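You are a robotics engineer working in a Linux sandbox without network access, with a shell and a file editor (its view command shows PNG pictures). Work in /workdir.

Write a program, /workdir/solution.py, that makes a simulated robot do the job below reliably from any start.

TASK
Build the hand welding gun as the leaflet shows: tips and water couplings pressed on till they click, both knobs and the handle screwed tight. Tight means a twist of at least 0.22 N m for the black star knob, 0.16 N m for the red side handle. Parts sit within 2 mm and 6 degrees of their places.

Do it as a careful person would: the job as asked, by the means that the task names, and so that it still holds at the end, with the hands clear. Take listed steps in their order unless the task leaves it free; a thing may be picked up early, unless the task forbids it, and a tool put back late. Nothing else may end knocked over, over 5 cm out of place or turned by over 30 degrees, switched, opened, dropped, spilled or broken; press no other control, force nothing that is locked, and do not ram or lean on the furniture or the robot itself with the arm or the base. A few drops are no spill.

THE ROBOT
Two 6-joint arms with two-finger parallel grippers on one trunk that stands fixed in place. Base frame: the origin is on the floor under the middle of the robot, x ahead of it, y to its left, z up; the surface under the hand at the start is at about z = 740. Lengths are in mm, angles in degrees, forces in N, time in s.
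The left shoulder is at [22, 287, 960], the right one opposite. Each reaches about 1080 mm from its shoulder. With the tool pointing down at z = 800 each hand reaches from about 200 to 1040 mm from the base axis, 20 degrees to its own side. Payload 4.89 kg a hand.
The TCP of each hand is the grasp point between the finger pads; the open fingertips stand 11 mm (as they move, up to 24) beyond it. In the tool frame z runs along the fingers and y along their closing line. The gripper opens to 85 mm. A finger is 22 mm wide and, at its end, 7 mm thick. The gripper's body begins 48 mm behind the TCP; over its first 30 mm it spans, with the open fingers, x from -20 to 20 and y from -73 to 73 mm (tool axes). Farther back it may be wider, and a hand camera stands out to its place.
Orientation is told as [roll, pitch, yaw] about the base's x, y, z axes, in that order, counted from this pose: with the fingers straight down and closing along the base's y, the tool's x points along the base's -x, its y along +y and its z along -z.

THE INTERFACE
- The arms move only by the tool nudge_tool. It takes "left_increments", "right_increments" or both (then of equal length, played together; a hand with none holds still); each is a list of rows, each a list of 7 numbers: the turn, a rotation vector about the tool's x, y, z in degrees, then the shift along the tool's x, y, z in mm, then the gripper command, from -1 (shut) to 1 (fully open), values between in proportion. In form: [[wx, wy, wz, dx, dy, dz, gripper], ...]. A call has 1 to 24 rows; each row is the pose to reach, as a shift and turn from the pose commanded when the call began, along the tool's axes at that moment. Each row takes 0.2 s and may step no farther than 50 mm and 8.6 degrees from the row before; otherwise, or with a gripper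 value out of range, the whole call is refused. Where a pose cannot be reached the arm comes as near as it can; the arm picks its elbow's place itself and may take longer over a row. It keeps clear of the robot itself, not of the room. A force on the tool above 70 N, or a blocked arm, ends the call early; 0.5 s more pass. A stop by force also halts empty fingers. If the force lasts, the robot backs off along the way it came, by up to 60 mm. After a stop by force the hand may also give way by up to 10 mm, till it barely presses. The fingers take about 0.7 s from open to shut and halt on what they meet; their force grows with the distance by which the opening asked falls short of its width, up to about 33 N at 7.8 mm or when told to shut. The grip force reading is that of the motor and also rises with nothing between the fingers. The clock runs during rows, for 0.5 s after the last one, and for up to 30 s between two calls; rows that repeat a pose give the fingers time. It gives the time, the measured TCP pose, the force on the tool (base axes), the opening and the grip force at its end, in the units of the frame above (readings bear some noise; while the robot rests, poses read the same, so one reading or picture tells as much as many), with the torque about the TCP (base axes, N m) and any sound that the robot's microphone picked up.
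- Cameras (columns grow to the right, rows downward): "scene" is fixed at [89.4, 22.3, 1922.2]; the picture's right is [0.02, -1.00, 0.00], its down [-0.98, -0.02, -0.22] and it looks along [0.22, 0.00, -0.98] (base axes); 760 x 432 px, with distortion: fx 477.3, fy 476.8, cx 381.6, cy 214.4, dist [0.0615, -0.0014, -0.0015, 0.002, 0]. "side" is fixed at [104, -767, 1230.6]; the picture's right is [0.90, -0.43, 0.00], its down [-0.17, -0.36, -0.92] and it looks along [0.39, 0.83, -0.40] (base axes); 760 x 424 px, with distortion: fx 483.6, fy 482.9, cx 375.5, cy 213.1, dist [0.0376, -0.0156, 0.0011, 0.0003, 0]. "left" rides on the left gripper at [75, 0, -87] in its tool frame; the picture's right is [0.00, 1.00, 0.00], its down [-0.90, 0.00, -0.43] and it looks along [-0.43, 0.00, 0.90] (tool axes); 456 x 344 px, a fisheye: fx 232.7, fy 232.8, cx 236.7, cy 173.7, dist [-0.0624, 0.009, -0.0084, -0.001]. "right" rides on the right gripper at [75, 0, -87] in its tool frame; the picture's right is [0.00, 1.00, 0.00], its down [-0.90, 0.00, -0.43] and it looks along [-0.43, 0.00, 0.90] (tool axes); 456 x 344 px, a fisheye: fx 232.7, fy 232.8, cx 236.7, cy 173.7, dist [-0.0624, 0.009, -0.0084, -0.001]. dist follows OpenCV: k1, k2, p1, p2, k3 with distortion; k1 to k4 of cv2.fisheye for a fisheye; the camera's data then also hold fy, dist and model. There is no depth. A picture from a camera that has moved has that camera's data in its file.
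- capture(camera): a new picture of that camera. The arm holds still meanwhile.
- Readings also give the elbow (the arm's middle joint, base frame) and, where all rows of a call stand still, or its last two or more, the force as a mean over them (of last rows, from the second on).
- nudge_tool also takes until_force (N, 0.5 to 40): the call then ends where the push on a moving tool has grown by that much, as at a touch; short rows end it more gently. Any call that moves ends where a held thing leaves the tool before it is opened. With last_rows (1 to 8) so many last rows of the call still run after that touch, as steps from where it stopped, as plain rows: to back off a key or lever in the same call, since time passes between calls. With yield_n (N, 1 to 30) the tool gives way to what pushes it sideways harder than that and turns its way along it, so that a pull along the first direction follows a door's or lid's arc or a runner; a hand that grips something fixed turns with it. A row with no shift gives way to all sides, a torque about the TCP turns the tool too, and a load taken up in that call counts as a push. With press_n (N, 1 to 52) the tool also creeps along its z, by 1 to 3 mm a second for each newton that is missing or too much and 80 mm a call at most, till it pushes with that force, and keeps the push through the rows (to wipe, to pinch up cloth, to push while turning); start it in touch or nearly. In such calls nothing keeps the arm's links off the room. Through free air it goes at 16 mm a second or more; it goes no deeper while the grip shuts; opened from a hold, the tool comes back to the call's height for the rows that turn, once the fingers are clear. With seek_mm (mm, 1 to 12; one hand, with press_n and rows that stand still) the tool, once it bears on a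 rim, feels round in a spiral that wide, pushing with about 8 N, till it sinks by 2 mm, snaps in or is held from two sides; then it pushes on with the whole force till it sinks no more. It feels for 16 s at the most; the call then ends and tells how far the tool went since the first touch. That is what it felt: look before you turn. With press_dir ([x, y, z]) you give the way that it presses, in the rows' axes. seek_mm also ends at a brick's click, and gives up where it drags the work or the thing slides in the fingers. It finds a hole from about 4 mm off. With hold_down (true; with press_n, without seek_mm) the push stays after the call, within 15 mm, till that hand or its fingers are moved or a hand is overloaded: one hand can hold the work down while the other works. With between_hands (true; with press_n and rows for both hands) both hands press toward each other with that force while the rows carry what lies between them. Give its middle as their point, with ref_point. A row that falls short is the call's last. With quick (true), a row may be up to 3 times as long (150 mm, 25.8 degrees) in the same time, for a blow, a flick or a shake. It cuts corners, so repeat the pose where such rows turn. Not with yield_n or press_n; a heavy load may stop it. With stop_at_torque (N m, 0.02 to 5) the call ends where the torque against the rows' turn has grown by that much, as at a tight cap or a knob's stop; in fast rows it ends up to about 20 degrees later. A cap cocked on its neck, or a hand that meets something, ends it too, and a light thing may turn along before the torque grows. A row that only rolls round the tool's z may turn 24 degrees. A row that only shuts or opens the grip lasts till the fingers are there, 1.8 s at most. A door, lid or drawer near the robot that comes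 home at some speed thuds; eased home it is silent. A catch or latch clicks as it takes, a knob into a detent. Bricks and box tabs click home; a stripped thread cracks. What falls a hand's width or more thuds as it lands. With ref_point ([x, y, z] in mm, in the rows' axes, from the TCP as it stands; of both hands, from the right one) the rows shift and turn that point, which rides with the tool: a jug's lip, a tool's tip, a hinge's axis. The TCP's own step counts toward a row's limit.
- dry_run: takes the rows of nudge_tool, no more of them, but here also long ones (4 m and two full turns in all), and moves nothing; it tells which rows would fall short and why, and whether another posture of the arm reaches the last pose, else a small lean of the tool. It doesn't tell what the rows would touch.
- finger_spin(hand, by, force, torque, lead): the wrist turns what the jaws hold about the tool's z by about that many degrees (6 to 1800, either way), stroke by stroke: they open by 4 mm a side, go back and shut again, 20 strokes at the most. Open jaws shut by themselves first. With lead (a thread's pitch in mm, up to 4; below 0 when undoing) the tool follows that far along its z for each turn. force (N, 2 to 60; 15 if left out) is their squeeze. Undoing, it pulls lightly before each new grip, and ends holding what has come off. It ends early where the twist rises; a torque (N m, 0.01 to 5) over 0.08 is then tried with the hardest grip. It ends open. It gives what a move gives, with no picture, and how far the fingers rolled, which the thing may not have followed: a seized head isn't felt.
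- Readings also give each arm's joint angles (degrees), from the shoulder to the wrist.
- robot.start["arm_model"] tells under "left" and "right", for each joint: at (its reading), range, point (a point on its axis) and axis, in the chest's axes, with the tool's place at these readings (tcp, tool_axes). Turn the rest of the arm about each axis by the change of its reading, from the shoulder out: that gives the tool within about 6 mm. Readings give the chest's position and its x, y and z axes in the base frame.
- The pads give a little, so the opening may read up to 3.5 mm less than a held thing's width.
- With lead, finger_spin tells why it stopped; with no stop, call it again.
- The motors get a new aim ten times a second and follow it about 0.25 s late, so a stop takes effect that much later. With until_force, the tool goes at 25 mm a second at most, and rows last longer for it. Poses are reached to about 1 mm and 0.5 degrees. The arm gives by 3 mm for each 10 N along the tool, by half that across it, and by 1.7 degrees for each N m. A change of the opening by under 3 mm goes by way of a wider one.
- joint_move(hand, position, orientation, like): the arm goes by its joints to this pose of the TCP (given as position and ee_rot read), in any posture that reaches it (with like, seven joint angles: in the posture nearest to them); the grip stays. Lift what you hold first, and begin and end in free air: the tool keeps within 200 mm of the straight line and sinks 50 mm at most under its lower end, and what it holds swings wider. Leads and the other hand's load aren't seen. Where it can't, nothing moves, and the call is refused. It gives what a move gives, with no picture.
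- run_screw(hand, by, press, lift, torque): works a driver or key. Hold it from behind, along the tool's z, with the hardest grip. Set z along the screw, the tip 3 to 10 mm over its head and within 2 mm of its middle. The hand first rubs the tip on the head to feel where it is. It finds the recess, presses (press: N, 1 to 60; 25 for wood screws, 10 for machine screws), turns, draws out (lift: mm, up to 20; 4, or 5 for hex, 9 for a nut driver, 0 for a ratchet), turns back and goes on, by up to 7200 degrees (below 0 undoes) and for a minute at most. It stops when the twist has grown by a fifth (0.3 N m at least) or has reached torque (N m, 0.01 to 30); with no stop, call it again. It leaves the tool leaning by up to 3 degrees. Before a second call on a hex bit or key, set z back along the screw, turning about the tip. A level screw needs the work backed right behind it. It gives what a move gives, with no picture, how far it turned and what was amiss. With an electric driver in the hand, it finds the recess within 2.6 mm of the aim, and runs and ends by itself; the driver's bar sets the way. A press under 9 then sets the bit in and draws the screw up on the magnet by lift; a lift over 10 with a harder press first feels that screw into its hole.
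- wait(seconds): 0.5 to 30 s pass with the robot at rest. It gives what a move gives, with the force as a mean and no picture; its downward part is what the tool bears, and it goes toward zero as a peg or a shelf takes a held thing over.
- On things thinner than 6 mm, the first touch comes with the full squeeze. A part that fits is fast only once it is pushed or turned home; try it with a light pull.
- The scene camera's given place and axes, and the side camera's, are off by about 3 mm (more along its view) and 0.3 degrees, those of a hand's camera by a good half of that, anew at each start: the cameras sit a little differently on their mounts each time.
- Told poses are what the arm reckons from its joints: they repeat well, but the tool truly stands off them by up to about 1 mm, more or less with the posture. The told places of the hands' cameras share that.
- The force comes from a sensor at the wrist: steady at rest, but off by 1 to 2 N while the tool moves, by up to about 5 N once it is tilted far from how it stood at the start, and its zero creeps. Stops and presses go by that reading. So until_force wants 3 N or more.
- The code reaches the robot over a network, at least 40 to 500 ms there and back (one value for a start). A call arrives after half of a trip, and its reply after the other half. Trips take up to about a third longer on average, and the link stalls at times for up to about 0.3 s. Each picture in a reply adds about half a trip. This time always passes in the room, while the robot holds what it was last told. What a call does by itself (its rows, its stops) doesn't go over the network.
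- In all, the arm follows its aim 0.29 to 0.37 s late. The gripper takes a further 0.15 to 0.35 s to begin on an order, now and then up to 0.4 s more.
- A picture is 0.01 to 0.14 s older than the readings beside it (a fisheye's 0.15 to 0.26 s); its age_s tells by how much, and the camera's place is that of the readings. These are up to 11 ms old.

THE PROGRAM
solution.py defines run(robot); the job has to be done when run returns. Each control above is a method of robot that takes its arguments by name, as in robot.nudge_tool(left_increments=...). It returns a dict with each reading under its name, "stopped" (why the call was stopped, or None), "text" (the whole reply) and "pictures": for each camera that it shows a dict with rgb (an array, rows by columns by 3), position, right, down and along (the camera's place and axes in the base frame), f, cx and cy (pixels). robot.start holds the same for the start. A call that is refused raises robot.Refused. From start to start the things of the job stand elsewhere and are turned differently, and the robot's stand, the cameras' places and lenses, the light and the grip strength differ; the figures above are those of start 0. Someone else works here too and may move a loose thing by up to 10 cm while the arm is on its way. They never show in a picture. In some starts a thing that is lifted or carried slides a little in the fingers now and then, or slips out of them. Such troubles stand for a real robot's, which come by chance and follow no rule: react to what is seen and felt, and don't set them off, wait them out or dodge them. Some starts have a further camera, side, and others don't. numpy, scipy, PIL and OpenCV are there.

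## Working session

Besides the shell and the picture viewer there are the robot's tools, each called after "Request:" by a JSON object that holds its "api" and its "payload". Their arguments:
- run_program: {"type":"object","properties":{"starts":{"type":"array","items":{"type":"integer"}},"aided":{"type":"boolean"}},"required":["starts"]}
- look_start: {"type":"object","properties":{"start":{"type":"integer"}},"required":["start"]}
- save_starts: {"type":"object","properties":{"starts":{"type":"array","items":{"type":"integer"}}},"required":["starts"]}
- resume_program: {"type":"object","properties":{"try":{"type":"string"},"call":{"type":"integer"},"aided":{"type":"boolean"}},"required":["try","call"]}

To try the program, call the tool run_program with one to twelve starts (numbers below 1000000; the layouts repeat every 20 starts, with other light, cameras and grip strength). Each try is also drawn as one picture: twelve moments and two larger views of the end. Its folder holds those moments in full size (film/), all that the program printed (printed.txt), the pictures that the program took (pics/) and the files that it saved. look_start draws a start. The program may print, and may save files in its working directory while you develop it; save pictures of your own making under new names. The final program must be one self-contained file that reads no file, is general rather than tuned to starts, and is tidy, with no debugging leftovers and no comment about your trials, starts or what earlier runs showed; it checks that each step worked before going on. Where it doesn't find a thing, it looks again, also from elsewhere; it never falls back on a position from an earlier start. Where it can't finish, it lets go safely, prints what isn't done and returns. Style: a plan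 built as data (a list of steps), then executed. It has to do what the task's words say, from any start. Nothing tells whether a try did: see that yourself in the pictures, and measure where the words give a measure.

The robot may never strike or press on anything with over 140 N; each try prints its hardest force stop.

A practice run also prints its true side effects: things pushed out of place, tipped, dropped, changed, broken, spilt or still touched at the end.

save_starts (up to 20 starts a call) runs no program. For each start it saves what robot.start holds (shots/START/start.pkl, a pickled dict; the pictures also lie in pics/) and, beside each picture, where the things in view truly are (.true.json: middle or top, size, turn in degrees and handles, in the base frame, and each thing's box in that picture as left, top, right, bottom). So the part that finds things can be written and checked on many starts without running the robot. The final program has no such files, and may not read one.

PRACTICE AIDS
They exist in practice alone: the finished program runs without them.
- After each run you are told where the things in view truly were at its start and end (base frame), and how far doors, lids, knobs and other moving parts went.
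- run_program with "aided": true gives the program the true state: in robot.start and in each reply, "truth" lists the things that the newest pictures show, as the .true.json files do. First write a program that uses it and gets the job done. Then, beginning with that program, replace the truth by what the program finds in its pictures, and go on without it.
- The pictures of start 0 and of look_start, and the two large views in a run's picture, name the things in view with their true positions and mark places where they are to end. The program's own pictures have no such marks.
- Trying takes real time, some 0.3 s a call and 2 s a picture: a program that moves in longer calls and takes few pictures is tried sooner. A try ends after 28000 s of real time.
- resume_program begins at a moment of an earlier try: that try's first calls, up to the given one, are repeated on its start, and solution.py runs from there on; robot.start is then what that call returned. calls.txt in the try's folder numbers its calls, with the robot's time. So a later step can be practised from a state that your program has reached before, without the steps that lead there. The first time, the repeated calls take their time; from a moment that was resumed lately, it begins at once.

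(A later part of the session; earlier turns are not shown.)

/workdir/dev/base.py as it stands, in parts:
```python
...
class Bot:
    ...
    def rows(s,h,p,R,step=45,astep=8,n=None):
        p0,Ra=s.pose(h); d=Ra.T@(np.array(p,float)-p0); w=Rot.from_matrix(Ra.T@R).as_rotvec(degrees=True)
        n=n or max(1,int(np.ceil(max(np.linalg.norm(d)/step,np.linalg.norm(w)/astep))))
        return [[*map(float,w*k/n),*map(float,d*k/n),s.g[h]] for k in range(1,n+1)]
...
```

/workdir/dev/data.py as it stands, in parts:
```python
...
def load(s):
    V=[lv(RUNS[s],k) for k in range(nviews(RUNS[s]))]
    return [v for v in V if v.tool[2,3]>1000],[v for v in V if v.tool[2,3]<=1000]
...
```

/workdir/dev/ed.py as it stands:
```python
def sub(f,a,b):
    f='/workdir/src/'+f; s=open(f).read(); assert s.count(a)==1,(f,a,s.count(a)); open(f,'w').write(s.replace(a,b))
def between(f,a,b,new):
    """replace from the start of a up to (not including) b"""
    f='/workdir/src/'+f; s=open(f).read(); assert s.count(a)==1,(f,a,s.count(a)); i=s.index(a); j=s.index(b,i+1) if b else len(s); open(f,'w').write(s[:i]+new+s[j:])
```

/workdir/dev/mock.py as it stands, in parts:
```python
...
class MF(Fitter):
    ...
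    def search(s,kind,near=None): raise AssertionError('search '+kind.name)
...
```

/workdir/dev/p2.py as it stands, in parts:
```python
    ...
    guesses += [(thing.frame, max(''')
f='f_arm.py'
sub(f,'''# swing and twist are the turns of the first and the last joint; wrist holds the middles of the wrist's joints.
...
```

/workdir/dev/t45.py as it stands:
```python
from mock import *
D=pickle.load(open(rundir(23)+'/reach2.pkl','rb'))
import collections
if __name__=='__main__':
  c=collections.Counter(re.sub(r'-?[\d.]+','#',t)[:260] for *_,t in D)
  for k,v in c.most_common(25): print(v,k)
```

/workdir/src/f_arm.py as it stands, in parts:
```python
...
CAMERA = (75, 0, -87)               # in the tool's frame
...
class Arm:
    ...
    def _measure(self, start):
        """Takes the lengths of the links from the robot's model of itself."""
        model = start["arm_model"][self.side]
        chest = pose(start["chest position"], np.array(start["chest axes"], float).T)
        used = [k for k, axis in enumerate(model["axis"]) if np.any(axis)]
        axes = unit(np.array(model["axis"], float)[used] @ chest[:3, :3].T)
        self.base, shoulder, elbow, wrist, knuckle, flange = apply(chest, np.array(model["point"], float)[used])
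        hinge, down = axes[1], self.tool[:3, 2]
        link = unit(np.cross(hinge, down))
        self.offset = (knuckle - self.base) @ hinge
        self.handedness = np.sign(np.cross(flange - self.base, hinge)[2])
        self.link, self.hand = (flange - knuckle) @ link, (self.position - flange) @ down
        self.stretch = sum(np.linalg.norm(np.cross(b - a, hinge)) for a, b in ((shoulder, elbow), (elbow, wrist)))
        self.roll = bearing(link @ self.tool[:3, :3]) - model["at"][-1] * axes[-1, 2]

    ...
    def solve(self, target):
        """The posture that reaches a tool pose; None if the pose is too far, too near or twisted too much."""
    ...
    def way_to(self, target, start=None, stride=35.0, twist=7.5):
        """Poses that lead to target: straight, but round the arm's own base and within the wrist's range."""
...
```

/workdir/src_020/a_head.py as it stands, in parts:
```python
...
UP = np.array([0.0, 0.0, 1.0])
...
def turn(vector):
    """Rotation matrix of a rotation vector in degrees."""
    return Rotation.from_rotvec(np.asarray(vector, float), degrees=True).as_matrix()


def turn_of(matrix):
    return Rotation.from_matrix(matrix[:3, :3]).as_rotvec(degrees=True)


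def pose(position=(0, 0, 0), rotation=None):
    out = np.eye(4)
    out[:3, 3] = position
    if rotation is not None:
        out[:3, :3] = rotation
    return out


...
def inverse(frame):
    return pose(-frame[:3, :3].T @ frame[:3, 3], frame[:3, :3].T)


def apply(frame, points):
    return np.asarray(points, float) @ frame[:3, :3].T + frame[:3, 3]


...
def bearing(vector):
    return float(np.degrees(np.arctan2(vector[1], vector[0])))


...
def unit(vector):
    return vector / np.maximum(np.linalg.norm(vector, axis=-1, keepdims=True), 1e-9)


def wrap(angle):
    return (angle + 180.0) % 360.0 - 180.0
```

```bash
cd /workdir/dev; cat > t46.py <<'E'
from t45 import *
f=MF(20); rows=[]
def feats(arm,tool):
    p=arm.solve(tool); down=tool[:3,2]; fl=p.wrist[-1]; out=fl-arm.base; sw=np.radians(p.swing); hinge=np.array([np.cos(sw),np.sin(sw),0])
    rad=np.cross(hinge,UP); rad*=np.sign(rad@out)
    w=p.wrist[0]-arm.base
    return dict(r=np.hypot(*out[:2]),b=bearing(out),flz=fl[2],lr=np.degrees(np.arcsin(down@rad)),lh=np.degrees(np.arcsin(down@hinge)),tw=p.twist,wr=w@rad,wz=w[2],ext=np.linalg.norm(w)/arm.stretch,st=p.strain)
for side,tool,path,t in D:
    arm=f.arms[side=='right']; F=feats(arm,tool)
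    why='ok' if 'every' in t else re.search(r'\(row \d+: (.*?)[;(]',t)[1].replace('the arm would meet','').strip()
    last='ok' if 'every' in t else re.search(r'short: row ([\d, ]+)',t)[1].strip()+f'/{len(path)-1}'
    rows.append((why,side,last,F,re.search(r'short by (.*?);',t)[1] if why!='ok' else '',tool))
if __name__=='__main__':
  for why,side,last,F,sh,tool in sorted(rows,key=lambda r:(r[0],r[1],r[3]['r'])):
    if why!='ok': print(why[:14],side[0],last,' '.join(f'{k}{v:.0f}' if k not in('ext','st') else f'{k}{v:.2f}' for k,v in F.items()),sh.replace(' mm and','').replace(' degrees',''))
  print(f.arms[0].base,f.arms[0].hand,f.arms[0].link,f.arms[0].offset,f.arms[0].stretch, f.r.start['arm_model']['left']['range'])
E
python3 t46.py
```

```text
joint 3 at its l 3/4 r781 b5 flz875 lr-49 lh2 tw-162 wr704 wz-10 ext0.86 st0.82 11.0 5.0
joint 3 at its l 2/3 r793 b-57 flz870 lr-60 lh-4 tw2 wr732 wz-3 ext0.90 st0.00 43.0 7.0
joint 3 at its l 2/3 r797 b19 flz873 lr-44 lh6 tw-6 wr715 wz-17 ext0.88 st0.00 9.0 1.0
joint 3 at its l 1, 2/2 r808 b-18 flz835 lr-58 lh15 tw4 wr748 wz-37 ext0.92 st0.00 41.0 10.0
joint 3 at its l 1, 2/2 r825 b3 flz866 lr-57 lh11 tw-7 wr763 wz-8 ext0.93 st0.31 62.0 11.0
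joint 3 at its l 2, 3/3 r826 b-64 flz863 lr-60 lh-5 tw3 wr765 wz-10 ext0.94 st0.51 75.0 10.0
joint 3 at its l 2, 3/3 r830 b-52 flz835 lr-35 lh40 tw-29 wr754 wz-49 ext0.92 st0.00 56.0 14.0
joint 3 at its l 3, 4/4 r837 b-55 flz878 lr-40 lh-18 tw-161 wr752 wz-15 ext0.92 st0.81 29.0 12.0
joint 3 at its l 2/3 r843 b-42 flz863 lr-22 lh51 tw-46 wr753 wz-37 ext0.92 st0.01 40.0 12.0
joint 3 at its l 2/3 r844 b20 flz877 lr-33 lh-27 tw31 wr754 wz-23 ext0.92 st0.00 19.0 3.0
joint 3 at its l 2, 3/3 r845 b-51 flz884 lr-35 lh-6 tw156 wr753 wz-17 ext0.92 st0.72 40.0 11.0
joint 3 at its l 2, 3/3 r855 b-40 flz853 lr-35 lh41 tw-30 wr779 wz-32 ext0.95 st1.91 72.0 20.0
joint 3 at its l 3/4 r861 b26 flz921 lr-22 lh-12 tw153 wr758 wz-0 ext0.93 st0.66 13.0 4.0
joint 3 at its l 2, 3/3 r865 b-42 flz856 lr-38 lh-25 tw44 wr782 wz-36 ext0.96 st2.21 57.0 7.0
joint 3 at its l 2, 3/3 r888 b-53 flz865 lr-15 lh56 tw-59 wr788 wz-50 ext0.97 st2.95 85.0 22.0
joint 3 at its l 2/3 r889 b-47 flz880 lr-16 lh-24 tw52 wr784 wz-49 ext0.96 st2.53 8.0 1.0
joint 3 at its l 1, 2/2 r891 b-19 flz913 lr-30 lh-5 tw8 wr794 wz2 ext0.97 st3.38 48.0 4.0
joint 3 at its l 2/3 r894 b19 flz866 lr-9 lh47 tw-91 wr787 wz-71 ext0.97 st3.04 42.0 6.0
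joint 3 at its l 2, 3/3 r894 b-46 flz895 lr-23 lh36 tw-48 wr797 wz-17 ext0.98 st3.61 76.0 18.0
joint 3 at its l 2, 3/3 r895 b-23 flz893 lr-20 lh21 tw139 wr792 wz-29 ext0.97 st3.63 32.0 11.0
joint 3 at its r 2/3 r780 b-4 flz867 lr-52 lh21 tw-13 wr714 wz-9 ext0.87 st0.00 10.0 2.0
joint 3 at its r 2/3 r781 b18 flz884 lr-44 lh-17 tw-144 wr701 wz-4 ext0.86 st0.52 6.0 4.0
joint 3 at its r 3/4 r789 b22 flz862 lr-49 lh1 tw-161 wr712 wz-23 ext0.87 st0.80 14.0 10.0
joint 3 at its r 1, 2/2 r805 b14 flz865 lr-59 lh8 tw-5 wr744 wz-9 ext0.91 st0.00 34.0 8.0
joint 3 at its r 1/2 r811 b7 flz865 lr-39 lh-18 tw19 wr725 wz-28 ext0.89 st0.00 12.0 2.0
joint 3 at its r 1/2 r811 b18 flz872 lr-41 lh15 tw-16 wr727 wz-20 ext0.89 st0.00 6.0 1.0
joint 3 at its r 2, 3/3 r814 b53 flz855 lr-56 lh15 tw-9 wr751 wz-20 ext0.92 st0.00 52.0 8.0
joint 3 at its r 1/2 r815 b34 flz900 lr-43 lh10 tw-10 wr732 wz10 ext0.90 st0.00 17.0 3.0
joint 3 at its r 1/2 r817 b34 flz873 lr-45 lh1 tw-1 wr735 wz-16 ext0.90 st0.00 22.0 3.0
joint 3 at its r 2, 3/3 r823 b71 flz859 lr-60 lh-5 tw3 wr762 wz-15 ext0.93 st3.38 78.0 11.0
joint 3 at its r 2, 3/3 r829 b17 flz900 lr-29 lh-31 tw-143 wr736 wz-4 ext0.90 st0.50 13.0 6.0
joint 3 at its r 1, 2/2 r834 b15 flz843 lr-56 lh-15 tw9 wr771 wz-32 ext0.95 st1.20 56.0 13.0
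joint 3 at its r 2, 3/3 r849 b60 flz844 lr-55 lh17 tw-10 wr786 wz-30 ext0.96 st2.60 84.0 11.0
joint 3 at its r 1, 2/2 r850 b0 flz844 lr-60 lh3 tw-1 wr789 wz-29 ext0.97 st2.95 74.0 14.0
joint 3 at its r 2/3 r850 b53 flz847 lr-30 lh45 tw-36 wr769 wz-43 ext0.94 st0.98 28.0 3.0
joint 3 at its r 1, 2/2 r851 b-1 flz844 lr-60 lh2 tw-1 wr790 wz-30 ext0.97 st3.04 76.0 14.0
joint 3 at its r 3/4 r852 b70 flz903 lr-25 lh16 tw151 wr752 wz-14 ext0.92 st0.80 9.0 3.0
joint 3 at its r 2, 3/3 r853 b49 flz858 lr-40 lh-17 tw17 wr769 wz-35 ext0.94 st0.97 56.0 10.0
joint 3 at its r 2, 3/3 r854 b62 flz858 lr-45 lh-4 tw4 wr772 wz-32 ext0.95 st1.30 65.0 8.0
joint 3 at its r 2/3 r862 b27 flz862 lr-15 lh-56 tw58 wr763 wz-52 ext0.94 st0.49 37.0 12.0
joint 3 at its r 1/2 r863 b36 flz889 lr-29 lh-6 tw10 wr766 wz-22 ext0.94 st0.59 27.0 4.0
joint 3 at its r 2, 3/3 r869 b63 flz892 lr-35 lh24 tw-26 wr782 wz-5 ext0.96 st2.14 56.0 4.0
joint 3 at its r 3, 4/4 r875 b19 flz872 lr-28 lh-36 tw-160 wr784 wz-30 ext0.96 st3.19 29.0 14.0
joint 3 at its r 2, 3/3 r881 b43 flz856 lr-30 lh34 tw-56 wr791 wz-44 ext0.97 st3.17 57.0 7.0
joint 3 at its r 2, 3/3 r889 b10 flz881 lr-20 lh-22 tw-136 wr786 wz-42 ext0.96 st3.05 27.0 9.0
joint 3 at its r 2, 3/3 r890 b30 flz867 lr-24 lh-39 tw-115 wr795 wz-40 ext0.97 st3.70 39.0 11.0
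joint 3 at its r 3, 4/4 r890 b68 flz863 lr-20 lh38 tw128 wr790 wz-53 ext0.97 st3.43 20.0 5.0
joint 3 at its r 2, 3/3 r891 b27 flz877 lr-21 lh-38 tw50 wr792 wz-38 ext0.97 st3.25 61.0 14.0
joint 3 at its r 2, 3/3 r892 b31 flz889 lr-17 lh-40 tw58 wr789 wz-34 ext0.97 st2.98 56.0 14.0
joint 3 at its r 2, 3/3 r892 b62 flz911 lr-32 lh14 tw12 wr799 wz7 ext0.98 st3.82 67.0 8.0
joint 6 at its l 3, 4/4 r337 b24 flz900 lr-41 lh14 tw165 wr236 wz9 ext0.29 st0.89 47.0 20.0
joint 6 at its l 3, 4/4 r895 b-48 flz917 lr-24 lh8 tw-143 wr794 wz-2 ext0.97 st3.86 107.0 41.0
joint 6 at its r 3, 4/4 r482 b37 flz905 lr-8 lh24 tw164 wr364 wz-40 ext0.45 st0.86 17.0 13.0
the other arm l 2/3 r687 b-73 flz851 lr-33 lh43 tw-32 wr606 wz-36 ext0.74 st2.84 40.0 10.0
the other arm l 2/3 r747 b-70 flz903 lr3 lh30 tw84 wr635 wz-62 ext0.78 st0.71 6.0 0.0
the other arm l 2, 3/3 r784 b-71 flz877 lr-39 lh19 tw160 wr698 wz-16 ext0.85 st3.76 21.0 4.0
the other arm l 2, 3/3 r849 b-71 flz935 lr5 lh-14 tw109 wr738 wz-33 ext0.90 st2.58 33.0 2.0
the other arm r 3/4 r794 b68 flz850 lr-11 lh-58 tw66 wr689 wz-74 ext0.85 st0.02 56.0 16.0
the other arm r 2, 3/3 r830 b71 flz898 lr-4 lh-45 tw-98 wr720 wz-52 ext0.88 st2.16 91.0 8.0
the robot's bo l 1, 2/2 r253 b-24 flz883 lr12 lh-27 tw-61 wr117 wz-102 ext0.19 st1.29 45.0 11.0
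the robot's bo l 3/3 r258 b23 flz913 lr8 lh29 tw-109 wr122 wz-64 ext0.17 st0.17 5.0 0.0
the robot's bo l 3, 4/4 r264 b29 flz856 lr34 lh-26 tw151 wr149 wz-166 ext0.27 st0.62 101.0 42.0
the robot's bo l 2, 3/3 r268 b31 flz890 lr20 lh-16 tw-89 wr138 wz-105 ext0.21 st0.08 93.0 9.0
the robot's bo l 2, 3/3 r277 b-56 flz900 lr30 lh-30 tw-34 wr162 wz-118 ext0.25 st0.00 84.0 20.0
the robot's bo l 3, 4/4 r279 b18 flz847 lr31 lh-46 tw136 wr178 wz-187 ext0.32 st0.41 72.0 39.0
the robot's bo l 3, 4/4 r311 b12 flz854 lr26 lh-48 tw140 wr206 wz-173 ext0.33 st0.46 36.0 23.0
the robot's bo l 2/2 r312 b25 flz907 lr8 lh-35 tw-41 wr183 wz-70 ext0.24 st0.00 16.0 0.0
the robot's bo l 2, 3/3 r327 b72 flz862 lr12 lh-43 tw-67 wr202 wz-125 ext0.29 st0.02 258.0 21.0
the robot's bo l 3/4 r351 b-7 flz870 lr30 lh-45 tw144 wr254 wz-160 ext0.37 st0.52 11.0 11.0
the robot's bo l 3/4 r358 b-6 flz897 lr31 lh-29 tw146 wr251 wz-121 ext0.34 st0.54 7.0 7.0
the robot's bo l 2, 3/3 r358 b52 flz877 lr31 lh-33 tw-55 wr254 wz-145 ext0.36 st0.01 140.0 13.0
the robot's bo l 3, 4/4 r372 b-64 flz855 lr52 lh23 tw-155 wr296 wz-191 ext0.43 st0.69 19.0 12.0
the robot's bo l 3/4 r372 b49 flz871 lr32 lh-28 tw148 wr267 wz-148 ext0.37 st0.57 48.0 20.0
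the robot's bo l 2, 3/3 r508 b22 flz830 lr10 lh60 tw-125 wr396 wz-165 ext0.53 st0.29 8.0 2.0
the robot's bo l 3, 4/4 r513 b-62 flz834 lr23 lh51 tw-135 wr416 wz-187 ext0.56 st0.39 10.0 5.0
the robot's bo l 3, 4/4 r603 b-75 flz839 lr21 lh52 tw-132 wr507 wz-179 ext0.66 st0.42 21.0 8.0
the robot's bo l 2, 3/3 r633 b-11 flz843 lr21 lh52 tw-132 wr537 wz-176 ext0.69 st0.37 10.0 5.0
the robot's bo l 2, 3/3 r635 b23 flz862 lr20 lh53 tw-130 wr538 wz-155 ext0.69 st0.35 20.0 4.0
the robot's bo l 3, 4/4 r754 b-53 flz865 lr17 lh55 tw-125 wr656 wz-145 ext0.82 st0.29 15.0 6.0
the robot's bo l 2, 3/3 r808 b-4 flz843 lr13 lh57 tw-118 wr706 wz-159 ext0.89 st0.24 10.0 3.0
the robot's bo r 2, 3/3 r267 b19 flz875 lr34 lh-26 tw-29 wr152 wz-147 ext0.26 st0.00 25.0 7.0
the robot's bo r 2, 3/3 r269 b16 flz861 lr33 lh-26 tw150 wr154 wz-161 ext0.27 st0.61 16.0 7.0
the robot's bo r 3/3 r270 b14 flz891 lr17 lh-31 tw158 wr140 wz-103 ext0.21 st0.83 36.0 0.0
the robot's bo r 2, 3/3 r277 b51 flz877 lr34 lh25 tw-152 wr164 wz-145 ext0.27 st0.64 72.0 27.0
the robot's bo r 3/3 r285 b4 flz928 lr4 lh14 tw-106 wr152 wz-39 ext0.19 st0.15 12.0 0.0
the robot's bo r 3/3 r290 b34 flz878 lr-4 lh30 tw-81 wr157 wz-74 ext0.21 st0.05 30.0 0.0
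the robot's bo r 2, 3/3 r297 b50 flz838 lr29 lh46 tw-144 wr194 wz-192 ext0.33 st0.51 58.0 19.0
the robot's bo r 1, 2/2 r300 b14 flz881 lr47 lh9 tw28 wr201 wz-153 ext0.31 st0.00 35.0 10.0
the robot's bo r 1, 2/2 r322 b62 flz915 lr23 lh11 tw-102 wr201 wz-84 ext0.27 st0.13 19.0 3.0
the robot's bo r 4/4 r327 b48 flz860 lr32 lh-43 tw147 wr230 wz-173 ext0.35 st0.56 5.0 0.0
the robot's bo r 2, 3/3 r338 b29 flz871 lr36 lh28 tw47 wr236 wz-156 ext0.35 st0.01 25.0 12.0
the robot's bo r 2, 3/3 r350 b67 flz885 lr45 lh14 tw-148 wr255 wz-148 ext0.36 st0.57 79.0 20.0
the robot's bo r 2, 3/3 r369 b65 flz847 lr49 lh26 tw-164 wr288 wz-196 ext0.43 st0.86 39.0 11.0
the robot's bo r 3, 4/4 r404 b67 flz846 lr43 lh-32 tw159 wr322 wz-195 ext0.46 st0.76 15.0 8.0
the robot's bo r 3, 4/4 r410 b79 flz843 lr47 lh-27 tw163 wr331 wz-200 ext0.47 st0.84 31.0 15.0
the robot's bo r 4/4 r462 b54 flz854 lr36 lh-40 tw151 wr378 wz-181 ext0.51 st0.63 40.0 0.0
the robot's bo r 3/3 r466 b76 flz892 lr38 lh-20 tw-21 wr371 wz-134 ext0.48 st0.00 12.0 0.0
the robot's bo r 3, 4/4 r483 b59 flz823 lr29 lh-48 tw156 wr394 wz-209 ext0.55 st0.71 6.0 3.0
the robot's bo r 3, 4/4 r498 b78 flz853 lr56 lh-17 tw159 wr431 wz-194 ext0.58 st0.76 44.0 21.0
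the robot's bo r 3, 4/4 r514 b59 flz856 lr46 lh-29 tw162 wr439 wz-186 ext0.58 st0.82 8.0 5.0
the robot's bo r 4/4 r525 b78 flz857 lr27 lh-33 tw140 wr423 wz-157 ext0.55 st0.46 34.0 0.0
the robot's bo r 3, 4/4 r692 b54 flz853 lr20 lh-53 tw131 wr597 wz-164 ext0.76 st0.35 17.0 7.0
the robot's bo r 3/3 r698 b8 flz855 lr11 lh-58 tw115 wr592 wz-141 ext0.74 st0.21 48.0 1.0
the robot's bo r 3, 4/4 r746 b31 flz867 lr13 lh-57 tw118 wr643 wz-134 ext0.80 st0.23 6.0 3.0
the robot's bo r 2/3 r778 b6 flz823 lr25 lh-51 tw128 wr692 wz-204 ext0.88 st0.32 15.0 5.0
the robot's bo r 3, 4/4 r866 b61 flz857 lr12 lh-57 tw116 wr763 wz-141 ext0.95 st1.79 9.0 3.0
[ 60.1 420.  960. ] 141.89999999999986 -99.97203810698882 -133.98445640458206 817.0680330878708 [[-170.0, 170.0], [-95.0, 112.0], [0.0, 0.0], [2.0, 164.0], [-66.0, 273.0], [-170.0, 170.0], [-175.0, 175.0]]
```

```bash
cd /workdir/dev; cat > t47.py <<'E'
from t46 import *
from scipy.optimize import least_squares
def chain(side):
    m=f.r.start['arm_model'][side]; used=[k for k,a in enumerate(m['axis']) if np.any(a)]
    ch=np.array(f.r.start['chest position'])
    return np.array(m['at'],float)[used],np.array(m['axis'],float)[used],np.array(m['point'],float)[used]+ch,pose(np.array(m['tcp'])+ch,np.array(m['tool_axes']).T)
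C={s:chain(s) for s in ('left','right')}
def fk(side,q,pts=False):
    at,ax,pt,T=C[side]; M=np.eye(4); P=[]
    for a,p,d in zip(ax,pt,q-at):
        P.append(apply(M,p)); M=M@pose(p)@pose((0,0,0),turn(a*d))@pose(-p)
    return (M@T,np.array(P)) if pts else M@T
def ik(side,T,q):
    def r(q):
        F=fk(side,q); return np.r_[F[:3,3]-T[:3,3],3*turn_of(F@inverse(T))]
    s=least_squares(r,q); return s.x,np.linalg.norm(s.fun)
if __name__=='__main__':
  print(C['left']); print(f.r.start['left_position'])
  n=0
  for (side,tool,path,t),(why,*_) in zip(D,rows):
    if why.startswith('joint 3') and n<8:
        n+=1; arm=f.arms[side=='right']; q=C[side][0]
        for a,b in zip([arm.tool,*path[:-1]],path):
            for p in arm.way_to(b,a,100,20): q,e=ik(side,p,q)
            ps=arm.solve(b)
            print(side,b[:3,3].round(),q.round(),round(e),ps and round(np.linalg.norm(ps.wrist[0]-arm.base)/arm.stretch,2))
        print(t[:130])
E
python3 t47.py
```

```text
(array([ 16.18,   7.86,  94.27, 102.13,  89.99,  16.21]), array([[ 0.  ,  0.  , -1.  ],
       [ 0.28,  0.96,  0.  ],
       [ 0.28,  0.96,  0.  ],
       [-0.28, -0.96,  0.  ],
       [ 0.96, -0.28, -0.  ],
       [ 0.  ,  0.  ,  1.  ]]), array([[  60.1,  420. ,  960. ],
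       [  21.6,  287.5,  960. ],
       [ 114. ,  397.1, 1381. ],
       [ 482.1,  290.2, 1298.6],
       [ 446.7,  168.3, 1298.6],
       [ 542.7,  140.4, 1198.6]]), array([[  -1. ,   -0. ,   -0. ,  542.7],
       [  -0. ,    1. ,   -0. ,  140.4],
       [   0. ,   -0. ,   -1. , 1056.5],
       [   0. ,    0. ,    0. ,    1. ]]))
[542.5, 140.4, 1056.7]
left [560. 252. 950.] [  4.   9. 110. 119.  90.   4.] 0 0.53
left [551.  20. 905.] [ 33.  31.  85. 106. 105.  92.] 0 0.68
left [ 542. -212.  860.] [ 41.  79.   0.  49.  84. 156.] 20 0.96
left [ 517. -196.  770.] [ 42.  91. -12.  44.  85. 156.] 0 0.92
left hand would fall short: row 2, 3 (row 2: joint 3 at its end (1 is at the shoulder); short by 40.0 mm and 11.0 degrees; another
left [560. 252. 950.] [  4.   9. 110. 119.  90.   4.] 0 0.53
left [628.  93. 884.] [ 23.  45.  64.  81. 103. -23.] 0 0.77
left [695. -66. 817.] [ 40.  87.   0.  48. 137. -41.] 13 0.96
left [701. -23. 792.] [ 38.  82.  14.  54. 138. -40.] 0 0.92
left hand would fall short: row 2 (row 2: joint 3 at its end (1 is at the shoulder); short by 40.0 mm and 12.0 degrees; another po
left [560. 252. 950.] [  4.   9. 110. 119.  90.   4.] 0 0.53
left [753. 199. 793.] [ 11.  86.   0.  36. 104.   2.] 41 0.97
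left [713. 219. 769.] [ 11.  89.   0.  31. 104.   4.] 13 0.92
left hand would fall short: row 1, 2 (row 1: joint 3 at its end (1 is at the shoulder); short by 41.0 mm and 10.0 degrees; no clea
left [560. 252. 950.] [  4.   9. 110. 119.  90.   4.] 0 0.53
left [534.  88. 928.] [ 17.  13. 113. 136.  79. -49.] 0 0.54
left [509. -76. 906.] [  26.   31.   89.  110.   61. -110.] 0 0.69
left [ 483. -240.  884.] [  42.   78.    0.   42.   72. -162.] 24 0.96
left [ 450. -228.  778.] [  43.   91.  -10.   39.   74. -163.] 0 0.92
left hand would fall short: row 3, 4 (row 3: joint 3 at its end (1 is at the shoulder); short by 29.0 mm and 12.0 degrees; another
left [560. 252. 950.] [  4.   9. 110. 119.  90.   4.] 0 0.53
left [599.  48. 873.] [21. 41. 71. 88. 86. 31.] 0 0.75
left [ 639. -155.  795.] [28. 85.  0. 49. 65. 44.] 30 None
left [ 601. -157.  762.] [30. 88.  0. 47. 66. 43.] 12 0.96
left hand would fall short: row 2, 3 (row 2: joint 3 at its end (1 is at the shoulder); short by 57.0 mm and 7.0 degrees; no clear
left [560. 252. 950.] [  4.   9. 110. 119.  90.   4.] 0 0.53
left [565.  48. 870.] [ 27.  42.  70.  83.  99. -16.] 0 0.74
left [ 571. -156.  790.] [ 49.  87.   0.  44. 127. -29.] 26 0.97
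left [ 571. -113.  765.] [ 47.  90.   0.  40. 127. -27.] 5 0.92
left hand would fall short: row 2, 3 (row 2: joint 3 at its end (1 is at the shoulder); short by 56.0 mm and 14.0 degrees; no clea
left [560. 252. 950.] [  4.   9. 110. 119.  90.   4.] 0 0.53
left [709. 179. 907.] [ 14.  32.  86. 123. 104.  74.] 0 0.71
left [859. 106. 864.] [ 18.  80.   0.  65. 110. 139.] 28 None
left [847. 128. 770.] [ 17.  86.   0.  66. 110. 140.] 10 0.97
left hand would fall short: row 2, 3 (row 2: joint 3 at its end (1 is at the shoulder); short by 32.0 mm and 11.0 degrees; no clea
left [560. 252. 950.] [  4.   9. 110. 119.  90.   4.] 0 0.53
left [657. 453. 879.] [-15.  33.  83.  94.  92.  -5.] 0 0.68
left [754. 655. 808.] [-28.  84.   0.  40.  95.  -5.] 6 0.92
left [721. 642. 772.] [-28.  72.  30.  57.  95.  -5.] 0 0.88
left hand would fall short: row 2 (row 2: joint 3 at its end (1 is at the shoulder); short by 9.0 mm and 1.0 degrees; another post
```

```bash
cd /workdir/dev; cp -r ../src ../src_022; python3 - <<'E'
from ed import *
sub('f_arm.py',"self.link, self.hand = (flange - knuckle) @ link, (self.position - flange) @ down","self.link, self.hand = (flange - knuckle) @ link, (self.position - knuckle) @ down")
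E
cat > t48.py <<'E'
from t47 import *
R=[]
for (side,tool,path,t) in D:
    arm=f.arms[side=='right']; q=C[side][0]
    why='ok' if 'every' in t else re.search(r'\(row \d+: (.*?)[;(]',t)[1].replace('the arm would meet','').strip()
    bad=[] if why=='ok' else list(map(int,re.findall(r'\d+',re.search(r'short: row ([\d, ]+)',t)[1])))
    for k,(a,b) in enumerate(zip([arm.tool,*path[:-1]],path)):
        for p in arm.way_to(b,a,250,60): q,e=ik(side,p,q)
        if bad and k>bad[0]: break
        if k>0: R.append((side,b,q.copy(),e,why if k in bad else 'ok', float(re.search(r'short by ([\d.]+)',t)[1]) if k in bad else 0))
pickle.dump(R,open('reach2q.pkl','wb'))
E
time python3 t48.py; ls *.pkl; grep -l dry_run *.py
```

```text
jigpar.pkl
jigpar2.pkl
knobG.pkl
views0.pkl
worlds.pkl
e1.py
e4.py
e7.py
e8.py
mock.py
reach2.pyTraceback (most recent call last):
  File "/workdir/dev/t48.py", line 1, in <module>
    from t47 import *
  File "/workdir/dev/t47.py", line 1, in <module>
    from t46 import *
  File "/workdir/dev/t46.py", line 9, in <module>
    arm=f.arms[side=='right']; F=feats(arm,tool)
                                 ~~~~~^^^^^^^^^^
  File "/workdir/dev/t46.py", line 4, in feats
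    p=arm.solve(tool); down=tool[:3,2]; fl=p.wrist[-1]; out=fl-arm.base; sw=np.radians(p.swing); hinge=np.array([np.cos(sw),np.sin(sw),0])
                                           ^^^^^^^
AttributeError: 'NoneType' object has no attribute 'wrist'

real	0m1.374s
user	0m1.217s
sys	0m0.170s
```

```bash
cd /workdir/dev; sed -i 's/^from t46 import \*/from t45 import *\nf=MF(20)/' t47.py; time python3 t48.py; cat > t49.py <<'E'
from t47 import *
R=pickle.load(open('reach2q.pkl','rb'))
def geo(side,tool):
    arm=f.arms[side=='right']; down=tool[:3,2]; heel=tool[:3,3]-arm.hand*down; out=heel-arm.base; radius=np.hypot(*out[:2])
    if radius<135: return None
    swing=np.radians(bearing(out))+arm.handedness*np.arccos(arm.offset/radius); hinge=np.array([np.cos(swing),np.sin(swing),0])
    link=unit(np.cross(hinge,down)); kn=heel-arm.link*link; wr=kn-arm.offset*hinge
    return dict(arm=arm,heel=heel,out=out,r=radius,ext=np.linalg.norm(wr-arm.base)/arm.stretch,tw=wrap(bearing(link@tool[:3,:3])-arm.roll),wr=wr,kn=kn,hinge=hinge,down=down,
       other=np.linalg.norm(heel[:2]-arm.base[:2]*(1,-1)),room=max(radius - 274, min(radius - 241, out[0] + 0.7 * abs(out[1]) - 297)))
if __name__=='__main__':
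  ok=[geo(s,t) for s,t,q,e,w,sh in R if w=='ok']
  print('ok ext max',np.sort([g['ext'] for g in ok if g])[-8:].round(3), 'none',sum(g is None for g in ok))
  print('j3',np.sort([geo(s,t)['ext'] for s,t,q,e,w,sh in R if w.startswith('joint 3')]).round(3))
  print('other',[round(geo(s,t)['other']) for s,t,q,e,w,sh in R if 'other' in w],np.sort([round(g['other']) for g in ok if g])[:20])
  print('ok room',np.sort([round(g['room']) for g in ok if g])[:40])
  for s,t,q,e,w,sh in sorted([r for r in R if 'body' in r[4]],key=lambda r:(geo(*r[:2]) or dict(r=0))['r']):
    g=geo(s,t); print(s[0],q.round(),round(e),sh,g and (round(g['r']),round(g['room']),round(g['tw']),round(g['heel'][2])),t[:3,3].round())
E
python3 t49.py
```

```text
ok ext max [1. 1. 1. 1. 1. 1. 1. 1.] none 0
j3 [1.01 1.01 1.01 1.01 1.01 1.01 1.01 1.02 1.02 1.02 1.02 1.02 1.03 1.03 1.03 1.03 1.03 1.03 1.03 1.04 1.04 1.05 1.05 1.05 1.05 1.05 1.06 1.06 1.06 1.06 1.06 1.07 1.07 1.07 1.07 1.07 1.07 1.08 1.08
 1.08 1.08 1.09 1.09 1.09 1.1  1.1  1.1  1.11 1.12 1.13]
other [219, 162, 255, 307, 205, 186] [159 173 179 193 197 207 215 225 228 229 229 237 241 244 245 248 252 254 254 257]
ok room [-14 -11   4   8   9  10  14  15  15  21  21  23  23  24  29  32  33  34  34  34  35  35  37  38  39  39  42  43  43  45  46  46  46  47  47  47  48  48  49  49]
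l [ -91.  195.  180.  394.   48. -242.] 1 101.0 (160, -102, 117, 962) [353. 569. 791.]
l [-87. 167. 180. 339.  28.  70.] 6 72.0 (168, -92, 63, 917) [406. 493. 804.]
r [ -83. -132.  151.  -19.   64.   29.] 0 72.0 (172, -90, -124, 983) [ 267. -149.  812.]
l [ -3. -51. 168. 133.  47. -67.] 0 84.0 (177, -85, -67, 1077) [238. 130. 906.]
r [-113. -125.  142.   -6.   46. -143.] 0 35.0 (193, -67, 34, 1051) [ 420. -345.  891.]
l [-31. -44. 165. 123.  60. -88.] 0 45.0 (194, -79, -88, 1062) [316. 277. 853.]
r [-105. -145.  153.  -52.   93.   -2.] 0 58.0 (194, -61, -88, 913) [ 267. -114.  792.]
l [ -74.  -20.  169.  165.   70. -103.] 0 93.0 (204, -48, -103, 1051) [328. 571. 833.]
l [-70.  52. 171. 221.  30.  87.] 0 36.0 (215, -35, 87, 929) [438. 457. 808.]
r [-122. -122.  137.  -32.   80. -191.] 0 25.0 (231, -22, 66, 1040) [ 405. -207.  880.]
r [ -77. -135.  139.  -37.   61.    9.] 0 79.0 (237, -37, -140, 984) [230. -37. 825.]
r [ -86. -144.  143.  -59.   72.   11.] 0 39.0 (242, -31, -152, 922) [236.  -8. 801.]
r [-105. -145.  137.   22.   54.  -46.] 0 25.0 (249, 4, -50, 1051) [ 355. -383.  880.]
r [-109. -161.  137.    6.   54. -226.] 0 16.0 (251, 8, 129, 967) [ 358. -398.  795.]
l [-42.  43. 163. 221.  31. 107.] 0 11.0 (252, -19, 107, 945) [471. 329. 824.]
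r [ -87. -128.  131.  -20.   78.  -28.] 0 19.0 (258, -15, -95, 1051) [228. -99. 832.]
l [-93.   4. 161. 190.  47. -76.] 0 140.0 (260, -14, -76, 1047) [344. 733. 887.]
l [-34.  23. 161. 210.  52. 128.] 0 7.0 (263, -11, 128, 1003) [474. 356. 832.]
r [-150. -135.  131.  -19.   95.  -20.] 0 12.0 (268, -6, -100, 1025) [ 368. -371.  791.]
l [-119.  -11.  158.  140.   45.  -99.] 0 258.0 (270, -4, -99, 1039) [221. 755. 868.]
l [-42.   9. 160. 171. 120. -95.] 0 5.0 (275, 14, -95, 999) [255. 576. 790.]
r [-125. -156.  132.    1.   64. -255.] 0 36.0 (275, 34, 143, 972) [ 342. -437.  776.]
l [-86.  34. 159. 220.  53. 132.] 0 48.0 (276, 15, 132, 977) [361. 733. 806.]
r [-127. -144.  131.  -33.  113.  -47.] 0 30.0 (277, 35, -68, 965) [ 283. -190.  755.]
l [-63.  12. 160. 174.  54. -56.] 0 16.0 (278, 37, -56, 988) [419. 515. 792.]
l [  56.   53.  146.  255.  125. -147.] 0 19.0 (300, 26, -147, 925) [303.  64. 813.]
r [ -92. -165.  124.   -3.   39. -225.] 0 5.0 (319, 45, 130, 910) [ 387. -235.  789.]
r [ -61. -152.  119.  -31.   30. -268.] 0 31.0 (343, 69, 153, 918) [209.  20. 797.]
r [ -72. -153.  117.  -22.   31. -254.] 0 15.0 (352, 78, 146, 921) [295. -34. 800.]
r [ -72. -140.  113.  -65.   36. -302.] 0 44.0 (397, 123, 155, 923) [228. 121. 811.]
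r [ -78. -136.  106.  -48.   48. -116.] 0 12.0 (420, 146, -25, 963) [257.  84. 792.]
r [ -98. -145.  102.  -38.   30. -264.] 0 40.0 (432, 163, 143, 904) [454. -69. 783.]
r [ -91. -138.  102.  -54.   32. -291.] 0 8.0 (439, 165, 154, 931) [407.  33. 810.]
r [ -89. -148.   97.  -24.   32. -250.] 0 6.0 (462, 188, 136, 893) [390. -28. 780.]
r [ -79. -135.   89.  -48.   45. -273.] 0 34.0 (499, 225, 133, 927) [269. 115. 756.]
l [  61.   46.  121.  187.  148. -113.] 0 10.0 (504, 230, -113, 909) [379.  -8. 788.]
l [-22.  41. 118. 152. 152. -93.] 0 8.0 (534, 280, -93, 900) [497. 680. 787.]
l [  75.   49.  107.  176.  148. -114.] 0 21.0 (591, 317, -114, 914) [ 293. -159.  793.]
l [  10.   51.  102.  174.  148. -115.] 0 10.0 (618, 377, -115, 918) [713. 375. 797.]
l [ -23.   48.  101.  169.  148. -112.] 0 20.0 (624, 383, -112, 937) [630. 743. 816.]
r [-104. -115.   43.  -56.   31. -251.] 0 17.0 (677, 422, 115, 928) [543. 105. 807.]
r [-154. -113.   33.  -54.   34. -240.] 0 48.0 (701, 460, 101, 904) [ 772. -445.  783.]
l [  52.   57.   77.  151.  149. -108.] 0 15.0 (745, 504, -108, 940) [ 587. -143.  819.]
r [-154.  -94.   -0.  -98.   28. -261.] 11 15.0 (746, 505, 115, 893) [ 867. -409.  780.]
r [-129.  -94.   -0.  -71.   33. -242.] 7 6.0 (747, 506, 100, 942) [ 747. -102.  821.]
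l [   4.   65.   62.  138.  149. -102.] 0 10.0 (806, 565, -102, 918) [880. 444. 797.]
r [-101.  -90.   -0. -111.   30. -282.] 75 9.0 (864, 590, 101, 932) [554. 304. 811.]
real	2m25.402s
user	2m24.075s
sys	0m0.208s
```

```bash
cd /workdir/dev; cat > t50.py <<'E'
from t49 import *
def more(side,tool):
    g=geo(side,tool); arm=g['arm']; w=g['wr']-arm.base; d=np.linalg.norm(w); a,b=425,392.2
    along=(a*a-b*b+d*d)/(2*d); h=np.sqrt(max(a*a-along*along,0)); n=np.cross(unit(w),g['hinge']); n*=np.sign(n[2])
    el=arm.base+unit(w)*along+n*h; seg=np.linspace(g['wr'],el,60)
    out={}
    for name,c in dict(cam=(75,0,-87),cam2=(85,0,-100),cam3=(95,0,-90)).items():
        out[name]=np.linalg.norm(seg-apply(tool,c),axis=1).min()
    out['room']=g['room']; out['other']=g['other']; out['ext']=g['ext']*100
    out['seg_other']=min(np.linalg.norm((p-arm.base*(1,-1,1))[:2]) for p in (g['wr'],g['kn'],g['heel'],apply(tool,CAMERA),tool[:3,3]))
    out['own']=np.linalg.norm((apply(tool,CAMERA)-arm.base)[:2])
    return out
OK=[more(s,t) for s,t,q,e,w,sh in R if w=='ok']
for key in ('cam','cam2','cam3','seg_other','own'): print(key,np.sort([round(o[key]) for o in OK])[:60:2])
for s,t,q,e,w,sh in R:
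    if 'body' in w or 'other' in w:
        m=more(s,t)
        if m['room']>-5: print(w[:14],s[0],sh,{k:round(v) for k,v in m.items()})
E
python3 t50.py
```

```text
cam [ 66  74  75  76  77  78  78  80  80  82  82  83  86  87  87  89  90  91  92  93  93  94  96  97  98  99  99  99  99 100]
cam2 [50 59 60 61 61 64 65 68 69 71 71 72 73 74 75 77 78 79 80 82 83 83 84 84 84 84 84 84 85 85]
cam3 [50 60 61 61 63 64 65 67 70 71 73 74 75 76 77 78 80 81 82 83 84 85 85 85 85 86 86 86 86 86]
seg_other [159 179 189 193 197 207 220 222 225 229 230 237 241 244 245 246 252 252 253 257 257 259 260 260 262 265 267 270 271 273]
own [196 207 211 220 231 234 237 240 242 247 250 251 256 259 263 267 275 276 282 284 285 288 291 293 295 297 298 300 301 303]
the other arm l 6.0 {'cam': 233, 'cam2': 237, 'cam3': 249, 'room': 484, 'other': 219, 'ext': 80, 'seg_other': 219, 'own': 755}
the robot's bo l 8.0 {'cam': 111, 'cam2': 110, 'cam3': 115, 'room': 280, 'other': 1051, 'ext': 51, 'seg_other': 975, 'own': 522}
the robot's bo l 21.0 {'cam': 137, 'cam2': 137, 'cam3': 144, 'room': 317, 'other': 251, 'ext': 60, 'seg_other': 251, 'own': 613}
the robot's bo l 10.0 {'cam': 136, 'cam2': 136, 'cam3': 143, 'room': 230, 'other': 370, 'ext': 49, 'seg_other': 370, 'own': 523}
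the robot's bo l 10.0 {'cam': 138, 'cam2': 139, 'cam3': 146, 'room': 377, 'other': 830, 'ext': 63, 'seg_other': 782, 'own': 643}
the other arm l 40.0 {'cam': 109, 'cam2': 95, 'cam3': 94, 'room': 517, 'other': 162, 'ext': 88, 'seg_other': 162, 'own': 655}
the robot's bo l 48.0 {'cam': 322, 'cam2': 318, 'cam3': 332, 'room': 15, 'other': 1082, 'ext': 19, 'seg_other': 993, 'own': 426}
the robot's bo l 15.0 {'cam': 130, 'cam2': 130, 'cam3': 137, 'room': 504, 'other': 386, 'ext': 78, 'seg_other': 381, 'own': 762}
the robot's bo l 20.0 {'cam': 135, 'cam2': 135, 'cam3': 142, 'room': 383, 'other': 1137, 'ext': 63, 'seg_other': 1060, 'own': 645}
the robot's bo l 258.0 {'cam': 274, 'cam2': 262, 'cam3': 272, 'room': -4, 'other': 1110, 'ext': 20, 'seg_other': 960, 'own': 297}
the robot's bo l 5.0 {'cam': 144, 'cam2': 135, 'cam3': 139, 'room': 14, 'other': 940, 'ext': 18, 'seg_other': 856, 'own': 251}
the robot's bo l 16.0 {'cam': 245, 'cam2': 230, 'cam3': 237, 'room': 37, 'other': 1022, 'ext': 18, 'seg_other': 925, 'own': 269}
the other arm l 21.0 {'cam': 255, 'cam2': 259, 'cam3': 271, 'room': 612, 'other': 255, 'ext': 100, 'seg_other': 231, 'own': 832}
the robot's bo l 10.0 {'cam': 122, 'cam2': 121, 'cam3': 127, 'room': 565, 'other': 1024, 'ext': 86, 'seg_other': 955, 'own': 813}
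the other arm l 33.0 {'cam': 301, 'cam2': 301, 'cam3': 315, 'room': 557, 'other': 307, 'ext': 89, 'seg_other': 223, 'own': 885}
the robot's bo l 19.0 {'cam': 143, 'cam2': 132, 'cam3': 139, 'room': 26, 'other': 544, 'ext': 30, 'seg_other': 541, 'own': 389}
the robot's bo r 44.0 {'cam': 201, 'cam2': 194, 'cam3': 203, 'room': 123, 'other': 443, 'ext': 42, 'seg_other': 343, 'own': 522}
the robot's bo r 34.0 {'cam': 177, 'cam2': 176, 'cam3': 184, 'room': 225, 'other': 346, 'ext': 49, 'seg_other': 346, 'own': 570}
the robot's bo r 6.0 {'cam': 158, 'cam2': 158, 'cam3': 166, 'room': 188, 'other': 413, 'ext': 46, 'seg_other': 413, 'own': 509}
the robot's bo r 9.0 {'cam': 121, 'cam2': 120, 'cam3': 126, 'room': 590, 'other': 305, 'ext': 93, 'seg_other': 280, 'own': 870}
the robot's bo r 30.0 {'cam': 297, 'cam2': 293, 'cam3': 305, 'room': 35, 'other': 770, 'ext': 18, 'seg_other': 628, 'own': 333}
the robot's bo r 17.0 {'cam': 138, 'cam2': 139, 'cam3': 146, 'room': 422, 'other': 370, 'ext': 70, 'seg_other': 370, 'own': 702}
the robot's bo r 25.0 {'cam': 187, 'cam2': 188, 'cam3': 197, 'room': 4, 'other': 697, 'ext': 16, 'seg_other': 694, 'own': 253}
the robot's bo r 15.0 {'cam': 139, 'cam2': 139, 'cam3': 147, 'room': 505, 'other': 958, 'ext': 81, 'seg_other': 902, 'own': 777}
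the robot's bo r 31.0 {'cam': 168, 'cam2': 161, 'cam3': 169, 'room': 69, 'other': 500, 'ext': 34, 'seg_other': 427, 'own': 437}
the robot's bo r 8.0 {'cam': 193, 'cam2': 190, 'cam3': 200, 'room': 165, 'other': 446, 'ext': 46, 'seg_other': 446, 'own': 543}
the robot's bo r 12.0 {'cam': 189, 'cam2': 184, 'cam3': 192, 'room': 146, 'other': 426, 'ext': 40, 'seg_other': 389, 'own': 456}
the robot's bo r 15.0 {'cam': 159, 'cam2': 153, 'cam3': 161, 'room': 78, 'other': 490, 'ext': 34, 'seg_other': 490, 'own': 428}
the robot's bo r 40.0 {'cam': 168, 'cam2': 165, 'cam3': 173, 'room': 163, 'other': 488, 'ext': 44, 'seg_other': 488, 'own': 505}
the robot's bo r 16.0 {'cam': 162, 'cam2': 154, 'cam3': 162, 'room': 8, 'other': 709, 'ext': 16, 'seg_other': 700, 'own': 294}
the robot's bo r 5.0 {'cam': 130, 'cam2': 122, 'cam3': 129, 'room': 45, 'other': 573, 'ext': 28, 'seg_other': 573, 'own': 357}
the robot's bo r 48.0 {'cam': 121, 'cam2': 121, 'cam3': 127, 'room': 460, 'other': 944, 'ext': 73, 'seg_other': 881, 'own': 706}
the robot's bo r 36.0 {'cam': 190, 'cam2': 190, 'cam3': 199, 'room': 34, 'other': 760, 'ext': 18, 'seg_other': 729, 'own': 321}
the robot's bo r 6.0 {'cam': 120, 'cam2': 118, 'cam3': 124, 'room': 506, 'other': 666, 'ext': 78, 'seg_other': 626, 'own': 751}
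the other arm r 56.0 {'cam': 74, 'cam2': 60, 'cam3': 60, 'room': 578, 'other': 205, 'ext': 93, 'seg_other': 194, 'own': 779}
the other arm r 91.0 {'cam': 217, 'cam2': 223, 'cam3': 235, 'room': 589, 'other': 186, 'ext': 94, 'seg_other': 174, 'own': 844}
```

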